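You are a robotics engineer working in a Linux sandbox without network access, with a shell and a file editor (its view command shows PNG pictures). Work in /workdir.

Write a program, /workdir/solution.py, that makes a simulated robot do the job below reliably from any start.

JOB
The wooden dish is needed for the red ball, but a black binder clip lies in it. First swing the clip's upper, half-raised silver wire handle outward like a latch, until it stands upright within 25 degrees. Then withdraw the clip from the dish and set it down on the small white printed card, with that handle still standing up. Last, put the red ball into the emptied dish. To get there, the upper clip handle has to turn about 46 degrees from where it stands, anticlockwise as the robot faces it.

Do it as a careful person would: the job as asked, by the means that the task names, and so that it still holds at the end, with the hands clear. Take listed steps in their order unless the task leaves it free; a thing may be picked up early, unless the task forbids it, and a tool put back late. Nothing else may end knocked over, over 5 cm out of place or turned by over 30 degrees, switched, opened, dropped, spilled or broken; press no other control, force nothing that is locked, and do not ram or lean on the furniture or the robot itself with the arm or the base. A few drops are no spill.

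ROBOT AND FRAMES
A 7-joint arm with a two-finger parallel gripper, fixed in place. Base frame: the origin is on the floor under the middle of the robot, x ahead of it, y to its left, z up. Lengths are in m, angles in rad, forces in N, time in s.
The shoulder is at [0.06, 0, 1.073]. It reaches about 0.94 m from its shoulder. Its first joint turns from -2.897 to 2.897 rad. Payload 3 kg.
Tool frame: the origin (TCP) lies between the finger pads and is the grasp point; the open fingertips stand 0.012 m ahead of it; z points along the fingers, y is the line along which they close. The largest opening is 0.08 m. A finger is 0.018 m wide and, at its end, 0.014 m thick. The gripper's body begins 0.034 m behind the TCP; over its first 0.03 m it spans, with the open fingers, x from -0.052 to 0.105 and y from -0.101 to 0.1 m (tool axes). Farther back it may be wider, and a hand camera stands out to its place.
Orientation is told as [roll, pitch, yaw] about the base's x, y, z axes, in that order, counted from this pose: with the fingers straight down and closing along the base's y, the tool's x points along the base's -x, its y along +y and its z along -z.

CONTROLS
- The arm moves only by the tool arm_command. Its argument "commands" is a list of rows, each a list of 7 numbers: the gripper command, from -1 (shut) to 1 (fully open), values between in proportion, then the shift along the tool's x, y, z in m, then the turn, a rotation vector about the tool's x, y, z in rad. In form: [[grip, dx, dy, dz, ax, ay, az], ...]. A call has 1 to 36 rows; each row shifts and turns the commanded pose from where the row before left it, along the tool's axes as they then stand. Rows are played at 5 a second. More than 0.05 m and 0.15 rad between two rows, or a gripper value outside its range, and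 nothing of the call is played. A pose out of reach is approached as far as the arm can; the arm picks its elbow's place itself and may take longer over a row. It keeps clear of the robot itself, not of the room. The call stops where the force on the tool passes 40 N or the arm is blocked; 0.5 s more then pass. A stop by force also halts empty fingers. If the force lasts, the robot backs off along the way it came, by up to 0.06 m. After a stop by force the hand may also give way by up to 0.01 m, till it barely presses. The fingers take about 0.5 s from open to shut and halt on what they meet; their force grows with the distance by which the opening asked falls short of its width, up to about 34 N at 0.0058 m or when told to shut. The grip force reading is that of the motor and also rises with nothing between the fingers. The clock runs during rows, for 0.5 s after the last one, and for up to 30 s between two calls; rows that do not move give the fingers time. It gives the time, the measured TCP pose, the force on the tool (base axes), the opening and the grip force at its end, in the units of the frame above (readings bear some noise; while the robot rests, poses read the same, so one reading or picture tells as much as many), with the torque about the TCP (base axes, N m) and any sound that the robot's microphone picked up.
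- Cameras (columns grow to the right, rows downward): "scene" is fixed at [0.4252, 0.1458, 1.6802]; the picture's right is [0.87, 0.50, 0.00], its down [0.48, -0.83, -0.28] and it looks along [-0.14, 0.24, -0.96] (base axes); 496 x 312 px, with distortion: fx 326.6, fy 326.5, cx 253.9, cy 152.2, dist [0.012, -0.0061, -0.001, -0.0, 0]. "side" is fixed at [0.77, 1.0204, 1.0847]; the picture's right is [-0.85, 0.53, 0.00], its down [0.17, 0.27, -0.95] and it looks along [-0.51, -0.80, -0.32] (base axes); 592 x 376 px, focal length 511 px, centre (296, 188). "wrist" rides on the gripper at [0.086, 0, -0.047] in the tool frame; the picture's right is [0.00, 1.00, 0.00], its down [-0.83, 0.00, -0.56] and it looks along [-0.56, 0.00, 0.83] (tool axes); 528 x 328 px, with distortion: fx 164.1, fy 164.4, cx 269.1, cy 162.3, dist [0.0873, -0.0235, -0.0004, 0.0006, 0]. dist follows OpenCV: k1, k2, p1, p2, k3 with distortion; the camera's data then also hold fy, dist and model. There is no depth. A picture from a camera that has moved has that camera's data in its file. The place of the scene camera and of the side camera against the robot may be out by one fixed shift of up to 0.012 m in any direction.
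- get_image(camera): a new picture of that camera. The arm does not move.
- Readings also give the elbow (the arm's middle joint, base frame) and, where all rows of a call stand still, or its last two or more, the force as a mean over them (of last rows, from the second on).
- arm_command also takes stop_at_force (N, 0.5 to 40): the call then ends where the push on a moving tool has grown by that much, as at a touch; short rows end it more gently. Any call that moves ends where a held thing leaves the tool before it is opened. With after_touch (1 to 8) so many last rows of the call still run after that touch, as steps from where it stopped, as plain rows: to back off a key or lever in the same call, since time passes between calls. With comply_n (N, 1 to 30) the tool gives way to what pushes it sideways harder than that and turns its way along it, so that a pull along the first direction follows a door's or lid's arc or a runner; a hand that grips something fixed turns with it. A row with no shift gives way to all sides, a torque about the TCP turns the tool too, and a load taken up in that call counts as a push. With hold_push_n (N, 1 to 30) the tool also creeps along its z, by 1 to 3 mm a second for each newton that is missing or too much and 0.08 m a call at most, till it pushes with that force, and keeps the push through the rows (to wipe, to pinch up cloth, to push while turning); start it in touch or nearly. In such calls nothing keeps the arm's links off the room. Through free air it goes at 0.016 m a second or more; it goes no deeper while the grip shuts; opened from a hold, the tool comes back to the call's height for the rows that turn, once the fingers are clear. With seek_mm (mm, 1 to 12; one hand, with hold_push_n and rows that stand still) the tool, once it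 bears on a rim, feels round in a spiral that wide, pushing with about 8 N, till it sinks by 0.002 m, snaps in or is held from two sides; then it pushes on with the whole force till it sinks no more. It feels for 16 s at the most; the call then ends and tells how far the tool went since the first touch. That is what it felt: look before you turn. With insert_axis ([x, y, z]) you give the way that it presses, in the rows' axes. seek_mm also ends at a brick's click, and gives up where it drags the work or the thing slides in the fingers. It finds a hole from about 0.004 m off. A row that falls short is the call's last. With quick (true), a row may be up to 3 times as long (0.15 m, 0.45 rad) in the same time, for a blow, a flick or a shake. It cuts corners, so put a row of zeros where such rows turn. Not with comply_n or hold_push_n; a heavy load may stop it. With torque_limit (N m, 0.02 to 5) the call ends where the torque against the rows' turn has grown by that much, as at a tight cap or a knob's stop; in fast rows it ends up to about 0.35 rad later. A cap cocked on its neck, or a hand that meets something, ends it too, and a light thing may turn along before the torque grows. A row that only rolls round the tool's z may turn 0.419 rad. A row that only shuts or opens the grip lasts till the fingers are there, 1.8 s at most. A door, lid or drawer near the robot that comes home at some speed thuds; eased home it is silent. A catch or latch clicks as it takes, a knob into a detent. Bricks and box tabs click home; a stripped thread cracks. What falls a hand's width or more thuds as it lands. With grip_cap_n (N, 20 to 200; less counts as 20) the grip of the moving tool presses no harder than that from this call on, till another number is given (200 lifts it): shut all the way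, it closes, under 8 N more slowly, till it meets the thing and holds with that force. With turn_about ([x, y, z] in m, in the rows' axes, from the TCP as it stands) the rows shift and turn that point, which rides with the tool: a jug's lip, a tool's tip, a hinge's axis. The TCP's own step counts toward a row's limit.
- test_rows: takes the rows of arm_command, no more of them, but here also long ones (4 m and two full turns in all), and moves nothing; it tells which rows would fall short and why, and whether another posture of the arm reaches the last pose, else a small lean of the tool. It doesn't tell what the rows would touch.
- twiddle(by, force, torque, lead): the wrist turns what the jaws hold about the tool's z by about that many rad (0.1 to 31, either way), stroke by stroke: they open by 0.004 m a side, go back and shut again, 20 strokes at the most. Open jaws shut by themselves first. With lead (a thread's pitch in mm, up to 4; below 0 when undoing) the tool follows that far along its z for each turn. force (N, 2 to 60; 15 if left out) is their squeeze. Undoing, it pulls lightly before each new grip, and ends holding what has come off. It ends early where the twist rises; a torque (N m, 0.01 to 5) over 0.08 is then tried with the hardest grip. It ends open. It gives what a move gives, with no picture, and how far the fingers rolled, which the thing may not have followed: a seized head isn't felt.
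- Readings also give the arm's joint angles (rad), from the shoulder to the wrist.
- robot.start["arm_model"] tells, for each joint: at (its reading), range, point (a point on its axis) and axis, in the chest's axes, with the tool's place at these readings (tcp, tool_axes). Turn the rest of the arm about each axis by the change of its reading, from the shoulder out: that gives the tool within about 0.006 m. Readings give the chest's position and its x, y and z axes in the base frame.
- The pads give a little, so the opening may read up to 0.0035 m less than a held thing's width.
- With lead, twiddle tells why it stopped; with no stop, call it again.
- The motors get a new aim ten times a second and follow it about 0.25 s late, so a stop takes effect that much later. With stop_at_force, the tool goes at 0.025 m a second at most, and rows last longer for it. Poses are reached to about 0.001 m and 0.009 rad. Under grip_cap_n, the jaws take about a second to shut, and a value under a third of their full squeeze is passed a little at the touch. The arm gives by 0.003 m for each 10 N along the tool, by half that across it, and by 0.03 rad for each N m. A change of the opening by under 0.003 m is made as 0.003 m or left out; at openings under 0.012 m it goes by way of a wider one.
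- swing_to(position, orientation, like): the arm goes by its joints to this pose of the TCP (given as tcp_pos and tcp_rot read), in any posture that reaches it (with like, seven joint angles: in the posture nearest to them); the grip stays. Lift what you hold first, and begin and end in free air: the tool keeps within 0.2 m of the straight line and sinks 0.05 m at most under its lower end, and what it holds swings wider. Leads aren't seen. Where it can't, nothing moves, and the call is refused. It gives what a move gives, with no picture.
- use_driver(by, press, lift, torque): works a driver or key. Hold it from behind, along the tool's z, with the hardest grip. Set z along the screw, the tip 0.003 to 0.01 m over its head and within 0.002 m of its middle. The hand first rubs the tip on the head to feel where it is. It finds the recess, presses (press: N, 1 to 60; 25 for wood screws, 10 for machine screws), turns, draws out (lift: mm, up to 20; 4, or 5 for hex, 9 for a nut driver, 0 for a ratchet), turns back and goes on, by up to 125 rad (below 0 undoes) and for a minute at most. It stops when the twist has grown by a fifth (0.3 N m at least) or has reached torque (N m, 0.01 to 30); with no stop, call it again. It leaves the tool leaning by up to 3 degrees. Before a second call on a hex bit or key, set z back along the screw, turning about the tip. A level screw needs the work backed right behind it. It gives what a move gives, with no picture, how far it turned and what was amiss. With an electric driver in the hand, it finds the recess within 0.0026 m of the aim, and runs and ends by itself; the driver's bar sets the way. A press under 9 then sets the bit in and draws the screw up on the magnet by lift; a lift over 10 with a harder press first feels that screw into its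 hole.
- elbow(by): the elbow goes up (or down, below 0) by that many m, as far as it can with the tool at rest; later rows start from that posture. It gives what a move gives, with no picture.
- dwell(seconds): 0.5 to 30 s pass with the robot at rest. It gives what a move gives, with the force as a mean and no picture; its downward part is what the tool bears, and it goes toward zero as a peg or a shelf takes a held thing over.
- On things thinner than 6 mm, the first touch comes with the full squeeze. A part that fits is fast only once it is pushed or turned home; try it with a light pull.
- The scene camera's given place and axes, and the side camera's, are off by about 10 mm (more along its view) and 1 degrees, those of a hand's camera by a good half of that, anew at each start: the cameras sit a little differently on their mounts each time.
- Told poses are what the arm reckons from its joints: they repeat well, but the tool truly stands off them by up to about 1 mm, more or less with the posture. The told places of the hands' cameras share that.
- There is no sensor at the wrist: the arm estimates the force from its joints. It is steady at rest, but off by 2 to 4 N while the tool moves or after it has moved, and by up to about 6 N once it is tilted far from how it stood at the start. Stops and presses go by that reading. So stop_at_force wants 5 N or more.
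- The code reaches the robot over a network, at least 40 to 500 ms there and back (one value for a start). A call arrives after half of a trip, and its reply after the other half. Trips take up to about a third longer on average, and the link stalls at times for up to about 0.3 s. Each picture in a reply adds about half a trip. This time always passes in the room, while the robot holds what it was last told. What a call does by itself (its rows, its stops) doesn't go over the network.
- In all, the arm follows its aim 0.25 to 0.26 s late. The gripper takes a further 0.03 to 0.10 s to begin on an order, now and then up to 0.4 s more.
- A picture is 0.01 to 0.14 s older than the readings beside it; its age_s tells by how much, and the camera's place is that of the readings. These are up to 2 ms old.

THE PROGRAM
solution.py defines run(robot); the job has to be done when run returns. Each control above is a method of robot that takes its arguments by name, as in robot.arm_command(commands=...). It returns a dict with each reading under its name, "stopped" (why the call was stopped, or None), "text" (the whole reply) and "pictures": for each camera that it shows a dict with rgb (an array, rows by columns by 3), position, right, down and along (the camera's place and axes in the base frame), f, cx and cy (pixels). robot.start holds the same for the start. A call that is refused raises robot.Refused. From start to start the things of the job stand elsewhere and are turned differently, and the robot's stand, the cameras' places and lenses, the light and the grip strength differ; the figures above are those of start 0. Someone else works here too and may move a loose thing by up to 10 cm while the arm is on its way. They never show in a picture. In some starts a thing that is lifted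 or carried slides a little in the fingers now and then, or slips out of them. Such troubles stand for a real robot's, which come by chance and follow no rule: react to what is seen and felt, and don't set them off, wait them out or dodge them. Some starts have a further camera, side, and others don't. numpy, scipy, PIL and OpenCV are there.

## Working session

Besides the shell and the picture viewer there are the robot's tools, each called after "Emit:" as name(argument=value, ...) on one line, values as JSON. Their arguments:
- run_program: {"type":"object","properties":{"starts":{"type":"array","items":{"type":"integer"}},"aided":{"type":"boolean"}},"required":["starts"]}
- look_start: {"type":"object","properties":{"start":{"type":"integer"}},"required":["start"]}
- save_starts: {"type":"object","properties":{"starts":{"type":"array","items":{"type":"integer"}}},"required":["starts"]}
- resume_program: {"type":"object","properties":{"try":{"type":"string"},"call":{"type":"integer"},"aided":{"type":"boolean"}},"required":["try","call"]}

Start 0 reads:
time: 0.0
tcp_pos: [0.0098, 0.4866, 0.9904]
tcp_rot: [0.0, 0.0, 0.0]
wrist_force: [0.0, 0.0, 0.0]
ft_torque: [0.0, 0.0, 0.0]
finger_gap: 0.08
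grasp_force: 0.0
joint angles: [1.208, -0.075, 0.464, 2.374, 0.044, 0.836, 1.641]
elbow: [0.043, 0.06, 1.3941]
chest position: [0.0002, 0.0, 1.073]
chest axes: [[1.0, 0.0, 0.0], [0.0, 1.0, 0.0], [0.0, 0.0, 1.0]]
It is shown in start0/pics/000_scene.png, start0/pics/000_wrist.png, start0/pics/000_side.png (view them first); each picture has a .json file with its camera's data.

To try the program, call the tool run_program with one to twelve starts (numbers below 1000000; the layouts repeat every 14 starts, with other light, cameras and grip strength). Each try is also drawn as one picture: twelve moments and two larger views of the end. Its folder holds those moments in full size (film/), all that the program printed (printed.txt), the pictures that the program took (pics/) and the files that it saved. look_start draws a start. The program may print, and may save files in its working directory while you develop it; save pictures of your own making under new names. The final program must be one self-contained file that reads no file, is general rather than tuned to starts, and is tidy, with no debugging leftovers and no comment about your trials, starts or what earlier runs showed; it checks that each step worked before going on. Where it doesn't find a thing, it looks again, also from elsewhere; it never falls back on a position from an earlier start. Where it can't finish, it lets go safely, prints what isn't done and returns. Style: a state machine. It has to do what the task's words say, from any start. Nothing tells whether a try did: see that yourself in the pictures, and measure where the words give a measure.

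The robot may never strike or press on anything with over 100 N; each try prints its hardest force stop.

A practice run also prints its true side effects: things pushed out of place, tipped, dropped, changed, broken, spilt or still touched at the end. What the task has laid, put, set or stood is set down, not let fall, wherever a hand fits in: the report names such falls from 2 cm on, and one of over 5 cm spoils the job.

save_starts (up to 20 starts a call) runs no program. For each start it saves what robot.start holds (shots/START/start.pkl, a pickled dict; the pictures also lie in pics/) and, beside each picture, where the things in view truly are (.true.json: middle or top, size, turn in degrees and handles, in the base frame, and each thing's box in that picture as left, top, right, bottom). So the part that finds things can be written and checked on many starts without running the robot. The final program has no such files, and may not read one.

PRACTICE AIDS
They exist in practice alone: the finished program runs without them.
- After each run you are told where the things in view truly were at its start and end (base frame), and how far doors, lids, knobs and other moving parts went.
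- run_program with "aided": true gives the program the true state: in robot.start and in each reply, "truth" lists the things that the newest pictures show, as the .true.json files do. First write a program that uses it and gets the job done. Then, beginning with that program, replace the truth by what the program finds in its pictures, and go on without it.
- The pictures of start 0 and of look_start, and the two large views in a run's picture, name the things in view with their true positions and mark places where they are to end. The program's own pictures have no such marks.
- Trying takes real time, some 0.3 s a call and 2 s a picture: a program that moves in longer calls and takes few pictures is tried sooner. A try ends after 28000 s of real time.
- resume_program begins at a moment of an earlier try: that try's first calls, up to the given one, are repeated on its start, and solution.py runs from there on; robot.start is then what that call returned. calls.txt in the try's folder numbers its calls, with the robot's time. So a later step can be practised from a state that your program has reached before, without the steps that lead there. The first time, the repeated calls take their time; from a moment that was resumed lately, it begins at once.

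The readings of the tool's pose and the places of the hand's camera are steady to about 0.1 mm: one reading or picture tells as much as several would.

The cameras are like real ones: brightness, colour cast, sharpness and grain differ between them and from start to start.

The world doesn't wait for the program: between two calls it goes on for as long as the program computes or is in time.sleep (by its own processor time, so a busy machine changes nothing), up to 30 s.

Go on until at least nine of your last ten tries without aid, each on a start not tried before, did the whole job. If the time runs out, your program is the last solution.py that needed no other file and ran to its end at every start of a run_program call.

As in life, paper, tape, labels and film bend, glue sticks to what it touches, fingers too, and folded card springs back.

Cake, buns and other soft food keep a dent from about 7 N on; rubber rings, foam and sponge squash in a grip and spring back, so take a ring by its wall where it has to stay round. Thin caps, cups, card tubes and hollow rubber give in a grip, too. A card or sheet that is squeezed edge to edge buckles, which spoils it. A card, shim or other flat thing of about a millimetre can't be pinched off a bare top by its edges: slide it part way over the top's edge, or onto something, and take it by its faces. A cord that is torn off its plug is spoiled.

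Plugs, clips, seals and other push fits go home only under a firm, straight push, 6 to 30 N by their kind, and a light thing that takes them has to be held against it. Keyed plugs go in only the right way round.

```bash
cd /workdir; ls -laR . | head -50; cat start0/pics/*.json
```

```text
.:
total 16
drwxr-xr-x  4 agent agent 4096 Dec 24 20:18 .
drwxr-xr-x 22 root  root  4096 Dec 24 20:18 ..
drwxr-xr-x  2 agent agent 4096 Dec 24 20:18 pics
drwxr-xr-x  3 agent agent 4096 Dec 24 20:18 start0

./pics:
total 8
drwxr-xr-x 2 agent agent 4096 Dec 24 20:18 .
drwxr-xr-x 4 agent agent 4096 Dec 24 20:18 ..

./start0:
total 12
drwxr-xr-x 3 agent agent 4096 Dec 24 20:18 .
drwxr-xr-x 4 agent agent 4096 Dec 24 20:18 ..
drwxr-xr-x 2 agent agent 4096 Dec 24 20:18 pics

./start0/pics:
total 796
drwxr-xr-x 2 agent agent   4096 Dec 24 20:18 .
drwxr-xr-x 3 agent agent   4096 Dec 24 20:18 ..
-rw-r--r-- 1 agent agent    272 Jan  1  1970 000_scene.json
-rw-r--r-- 1 agent agent 218008 Jan  1  1970 000_scene.png
-rw-r--r-- 1 agent agent    195 Jan  1  1970 000_side.json
-rw-r--r-- 1 agent agent 335891 Jan  1  1970 000_side.png
-rw-r--r-- 1 agent agent    274 Jan  1  1970 000_wrist.json
-rw-r--r-- 1 agent agent 229834 Jan  1  1970 000_wrist.png
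{"position": [0.4252, 0.1458, 1.6802], "right": [0.8687, 0.4954, 0.0], "down": [0.4759, -0.8344, -0.2781], "along": [-0.1378, 0.2416, -0.9605], "f": 326.6, "cx": 253.9, "cy": 152.2, "fy": 326.5, "dist": [0.012, -0.0061, -0.001, -0.0, 0], "model": "radial", "age_s": 0.097}{"position": [0.77, 1.0204, 1.0847], "right": [-0.8454, 0.5341, 0.0], "down": [0.1683, 0.2665, -0.949], "along": [-0.5069, -0.8023, -0.3152], "f": 510.9, "cx": 296.0, "cy": 188.0, "age_s": 0.116}{"position": [-0.075, 0.4871, 1.038], "right": [-0.0003, 1.0, 0.0014], "down": [0.8264, -0.0006, 0.5631], "along": [0.5631, 0.0013, -0.8264], "f": 164.1, "cx": 269.1, "cy": 162.3, "fy": 164.4, "dist": [0.0873, -0.0235, -0.0004, 0.0006, 0], "model": "radial", "age_s": 0.101}
```

View /workdir/start0/pics/000_scene.png

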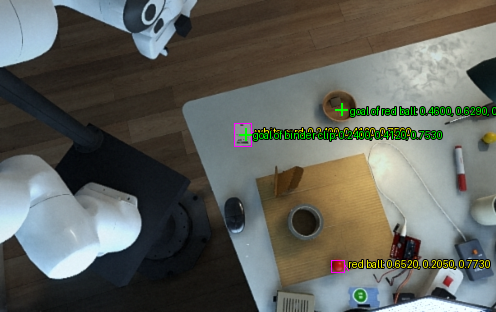

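View /workdir/start0/pics/000_wrist.png

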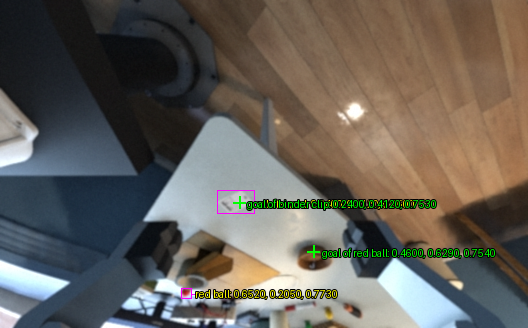

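View /workdir/start0/pics/000_side.png

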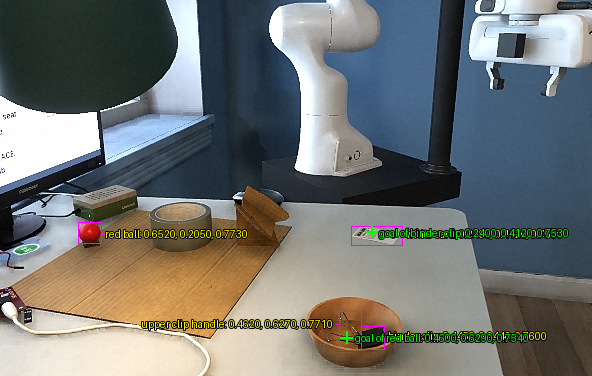

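Emit:
save_starts(starts=[0,1,2,3,4,5,6,7,8,9,10,11,12,13])

```text
shots/0: start.pkl, pics/000_scene.true.json, pics/000_wrist.true.json, pics/000_side.true.json
shots/1: start.pkl, pics/000_scene.true.json, pics/000_wrist.true.json, pics/000_side.true.json
shots/2: start.pkl, pics/000_scene.true.json, pics/000_wrist.true.json, pics/000_side.true.json
shots/3: start.pkl, pics/000_scene.true.json, pics/000_wrist.true.json, pics/000_side.true.json
shots/4: start.pkl, pics/000_scene.true.json, pics/000_wrist.true.json, pics/000_side.true.json
shots/5: start.pkl, pics/000_scene.true.json, pics/000_wrist.true.json, pics/000_side.true.json
shots/6: start.pkl, pics/000_scene.true.json, pics/000_wrist.true.json, pics/000_side.true.json
shots/7: start.pkl, pics/000_scene.true.json, pics/000_wrist.true.json, pics/000_side.true.json
shots/8: start.pkl, pics/000_scene.true.json, pics/000_wrist.true.json, pics/000_side.true.json
shots/9: start.pkl, pics/000_scene.true.json, pics/000_wrist.true.json, pics/000_side.true.json
shots/10: start.pkl, pics/000_scene.true.json, pics/000_wrist.true.json, pics/000_side.true.json
shots/11: start.pkl, pics/000_scene.true.json, pics/000_wrist.true.json, pics/000_side.true.json
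shots/12: start.pkl, pics/000_scene.true.json, pics/000_wrist.true.json, pics/000_side.true.json
shots/13: start.pkl, pics/000_scene.true.json, pics/000_wrist.true.json, pics/000_side.true.json
```

```bash
cd /workdir; ls -R shots | head -40; nproc; free -g; python3 -c "import cv2, scipy, numpy; print(cv2.__version__, scipy.__version__, numpy.__version__)"; pip list 2>/dev/null
```

```text
shots:
0
1
10
11
12
13
2
3
4
5
6
7
8
9

shots/0:
pics
start.pkl

shots/0/pics:
000_scene.json
000_scene.png
000_scene.true.json
000_side.json
000_side.png
000_side.true.json
000_wrist.json
000_wrist.png
000_wrist.true.json

shots/1:
pics
start.pkl

shots/1/pics:
000_scene.json
000_scene.png
000_scene.true.json
000_side.json
2
               total        used        free      shared  buff/cache   available
Mem:               3           0           3           0           0           3
Swap:              0           0           0
4.12.0 1.16.1 2.3.5
```

```bash
cd /workdir; cat shots/0/pics/*.true.json; echo; python3 -c "
import pickle
d=pickle.load(open('shots/0/start.pkl','rb'))
for k,v in d.items():
    if k=='pictures':
        for c,p in v.items(): print(c,{a:(b if a!='rgb' else b.shape) for a,b in p.items()})
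    else: print(k,':',v)
"
```

```text
{"time_s": 0.0, "things": [{"name": "upper clip handle", "centre": [0.462, 0.627, 0.771], "handles": [[0.471, 0.618, 0.786]], "moves": "turns", "axis": [-0.71, -0.71, 0.0], "pivot": [0.454, 0.635, 0.757], "now": 44.3, "shut_open": [0.0, 145.0]}, {"name": "binder clip", "centre": [0.445, 0.644, 0.76], "size": [0.032, 0.024, 0.013], "yaw": -135.0, "tilt": 0, "foot_top_z": [0.754, 0.767]}, {"name": "white card", "centre": [0.24, 0.412, 0.75], "size": [0.05, 0.072, 0.0], "yaw": -149.0, "tilt": 0, "foot_top_z": [0.75, 0.75], "box": [234, 123, 251, 146]}, {"name": "red ball", "centre": [0.652, 0.205, 0.773], "size": [0.033, 0.033, 0.033], "yaw": -135.0, "tilt": 0, "foot_top_z": [0.756, 0.79], "box": [331, 260, 344, 272]}, {"name": "wooden dish", "top": [0.46, 0.629, 0.754], "size": [0.056, 0.056], "yaw": -135.0}]}{"time_s": 0.0, "things": [{"name": "upper clip handle", "centre": [0.462, 0.627, 0.771], "handles": [[0.471, 0.618, 0.786]], "moves": "turns", "axis": [-0.71, -0.71, 0.0], "pivot": [0.454, 0.635, 0.757], "now": 44.3, "shut_open": [0.0, 145.0], "box": [339, 311, 361, 343]}, {"name": "binder clip", "centre": [0.445, 0.644, 0.76], "size": [0.032, 0.024, 0.013], "yaw": -135.0, "tilt": 0, "foot_top_z": [0.754, 0.767], "box": [361, 326, 384, 349]}, {"name": "white card", "centre": [0.24, 0.412, 0.75], "size": [0.05, 0.072, 0.0], "yaw": -149.0, "tilt": 0, "foot_top_z": [0.75, 0.75], "box": [351, 226, 402, 245]}, {"name": "red ball", "centre": [0.652, 0.205, 0.773], "size": [0.033, 0.033, 0.033], "yaw": -135.0, "tilt": 0, "foot_top_z": [0.756, 0.79], "box": [78, 222, 101, 243]}, {"name": "wooden dish", "top": [0.46, 0.629, 0.754], "size": [0.056, 0.056], "yaw": -135.0}]}{"time_s": 0.0, "things": [{"name": "upper clip handle", "centre":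 [0.462, 0.627, 0.771], "handles": [[0.471, 0.618, 0.786]], "moves": "turns", "axis": [-0.71, -0.71, 0.0], "pivot": [0.454, 0.635, 0.757], "now": 44.3, "shut_open": [0.0, 145.0]}, {"name": "binder clip", "centre": [0.445, 0.644, 0.76], "size": [0.032, 0.024, 0.013], "yaw": -135.0, "tilt": 0, "foot_top_z": [0.754, 0.767]}, {"name": "white card", "centre": [0.24, 0.412, 0.75], "size": [0.05, 0.072, 0.0], "yaw": -149.0, "tilt": 0, "foot_top_z": [0.75, 0.75], "box": [217, 190, 254, 213]}, {"name": "red ball", "centre": [0.652, 0.205, 0.773], "size": [0.033, 0.033, 0.033], "yaw": -135.0, "tilt": 0, "foot_top_z": [0.756, 0.79], "box": [181, 288, 191, 298]}, {"name": "wooden dish", "top": [0.46, 0.629, 0.754], "size": [0.056, 0.056], "yaw": -135.0}]}
stopped : None
text : time: 0.0
tcp_pos: [0.0098, 0.4866, 0.9904]
tcp_rot: [0.0, 0.0, 0.0]
wrist_force: [0.0, 0.0, 0.0]
ft_torque: [0.0, 0.0, 0.0]
finger_gap: 0.08
grasp_force: 0.0
joint angles: [1.208, -0.075, 0.464, 2.374, 0.044, 0.836, 1.641]
elbow: [0.043, 0.06, 1.3941]
chest position: [0.0002, 0.0, 1.073]
chest axes: [[1.0, 0.0, 0.0], [0.0, 1.0, 0.0], [0.0, 0.0, 1.0]]
time : 0.0
tcp_pos : [0.0098, 0.4866, 0.9904]
tcp_rot : [0.0, 0.0, 0.0]
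wrist_force : [0.0, 0.0, 0.0]
ft_torque : [0.0, 0.0, 0.0]
finger_gap : 0.08
grasp_force : 0.0
joint angles : [1.208, -0.075, 0.464, 2.374, 0.044, 0.836, 1.641]
elbow : [0.043, 0.06, 1.3941]
chest position : [0.0002, 0.0, 1.073]
chest axes : [[1.0, 0.0, 0.0], [0.0, 1.0, 0.0], [0.0, 0.0, 1.0]]
scene {'position': array([0.4252, 0.1458, 1.6802]), 'right': array([0.8687, 0.4954, 0.    ]), 'down': array([ 0.4759, -0.8344, -0.2781]), 'along': array([-0.1378,  0.2416, -0.9605]), 'f': 326.6, 'cx': 253.9, 'cy': 152.2, 'fy': 326.5, 'dist': array([ 0.012 , -0.0061, -0.001 , -0.    ,  0.    ]), 'model': 'radial', 'age_s': 0.097, 'rgb': (312, 496, 3)}
wrist {'position': array([-0.075 ,  0.4871,  1.038 ]), 'right': array([-3.0e-04,  1.0e+00,  1.4e-03]), 'down': array([ 8.264e-01, -6.000e-04,  5.631e-01]), 'along': array([ 0.5631,  0.0013, -0.8264]), 'f': 164.1, 'cx': 269.1, 'cy': 162.3, 'fy': 164.4, 'dist': array([ 0.0873, -0.0235, -0.0004,  0.0006,  0.    ]), 'model': 'radial', 'age_s': 0.101, 'rgb': (328, 528, 3)}
side {'position': array([0.77  , 1.0204, 1.0847]), 'right': array([-0.8454,  0.5341,  0.    ]), 'down': array([ 0.1683,  0.2665, -0.949 ]), 'along': array([-0.5069, -0.8023, -0.3152]), 'f': 510.9, 'cx': 296.0, 'cy': 188.0, 'age_s': 0.116, 'rgb': (376, 592, 3)}
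arm_model : {'at': [1.20759, -0.07505, 0.46443, 2.37295, 0.04451, 0.83619, 1.64061], 'range': [[-2.86234, 2.86234], [-1.72788, 1.72788], [-2.86234, 2.86234], [0.10472, 3.03687], [-2.86234, 2.86234], [-0.57596, 3.12414], [-3.64774, 2.07694]], 'point': [[0.06, 0.0, 0.0], [0.06, 0.0, 0.0], [0.0516, -0.0221, 0.3151], [0.0432, 0.0598, 0.3206], [0.0157, 0.3989, 0.1244], [0.0157, 0.3989, 0.1244], [0.0096, 0.4867, 0.0174]], 'axis': [[0.0, 0.0, 1.0], [-0.9348, 0.3552, 0.0], [-0.0266, -0.07, 0.9972], [-0.9944, -0.0999, -0.0335], [-0.0518, 0.7402, -0.6703], [-0.9975, -0.0702, -0.0005], [0.0005, 0.0001, -1.0]], 'slides': [False, False, False, False, False, False, False], 'tcp': [0.0097, 0.4867, -0.0826], 'tool_axes': [[-1.0, -0.0005, -0.0005], [-0.0005, 1.0, 0.0001], [0.0005, 0.0001, -1.0]]}
```

```bash
cd /workdir; python3 -c "
import cv2, numpy as np
for cam in ['scene','side','wrist']:
    ims=[]
    for s in range(14):
        im=cv2.imread(f'shots/{s}/pics/000_{cam}.png')
        print(cam,s,im.shape)
        im=cv2.resize(im,(496,312))
        cv2.putText(im,str(s),(5,20),0,0.7,(0,255,255),2)
        ims.append(im)
    ims+= [np.zeros_like(ims[0])]*2
    m=np.vstack([np.hstack(ims[i*4:i*4+4]) for i in range(4)])
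    cv2.imwrite(f'pics/m_{cam}.png',m)
"
```

```text
scene 0 (312, 496, 3)
scene 1 (312, 496, 3)
scene 2 (312, 496, 3)
scene 3 (312, 496, 3)
scene 4 (312, 496, 3)
scene 5 (312, 496, 3)
scene 6 (312, 496, 3)
scene 7 (312, 496, 3)
scene 8 (312, 496, 3)
scene 9 (312, 496, 3)
scene 10 (312, 496, 3)
scene 11 (312, 496, 3)
scene 12 (312, 496, 3)
scene 13 (312, 496, 3)
side 0 (376, 592, 3)
side 1 (376, 592, 3)
side 2 (376, 592, 3)
side 3 (376, 592, 3)
side 4 (376, 592, 3)
side 5 (376, 592, 3)
side 6 (376, 592, 3)
side 7 (376, 592, 3)
side 8 (376, 592, 3)
side 9 (376, 592, 3)
side 10 (376, 592, 3)
side 11 (376, 592, 3)
side 12 (376, 592, 3)
side 13 (376, 592, 3)
wrist 0 (328, 528, 3)
wrist 1 (328, 528, 3)
wrist 2 (328, 528, 3)
wrist 3 (328, 528, 3)
wrist 4 (328, 528, 3)
wrist 5 (328, 528, 3)
wrist 6 (328, 528, 3)
wrist 7 (328, 528, 3)
wrist 8 (328, 528, 3)
wrist 9 (328, 528, 3)
wrist 10 (328, 528, 3)
wrist 11 (328, 528, 3)
wrist 12 (328, 528, 3)
wrist 13 (328, 528, 3)
```

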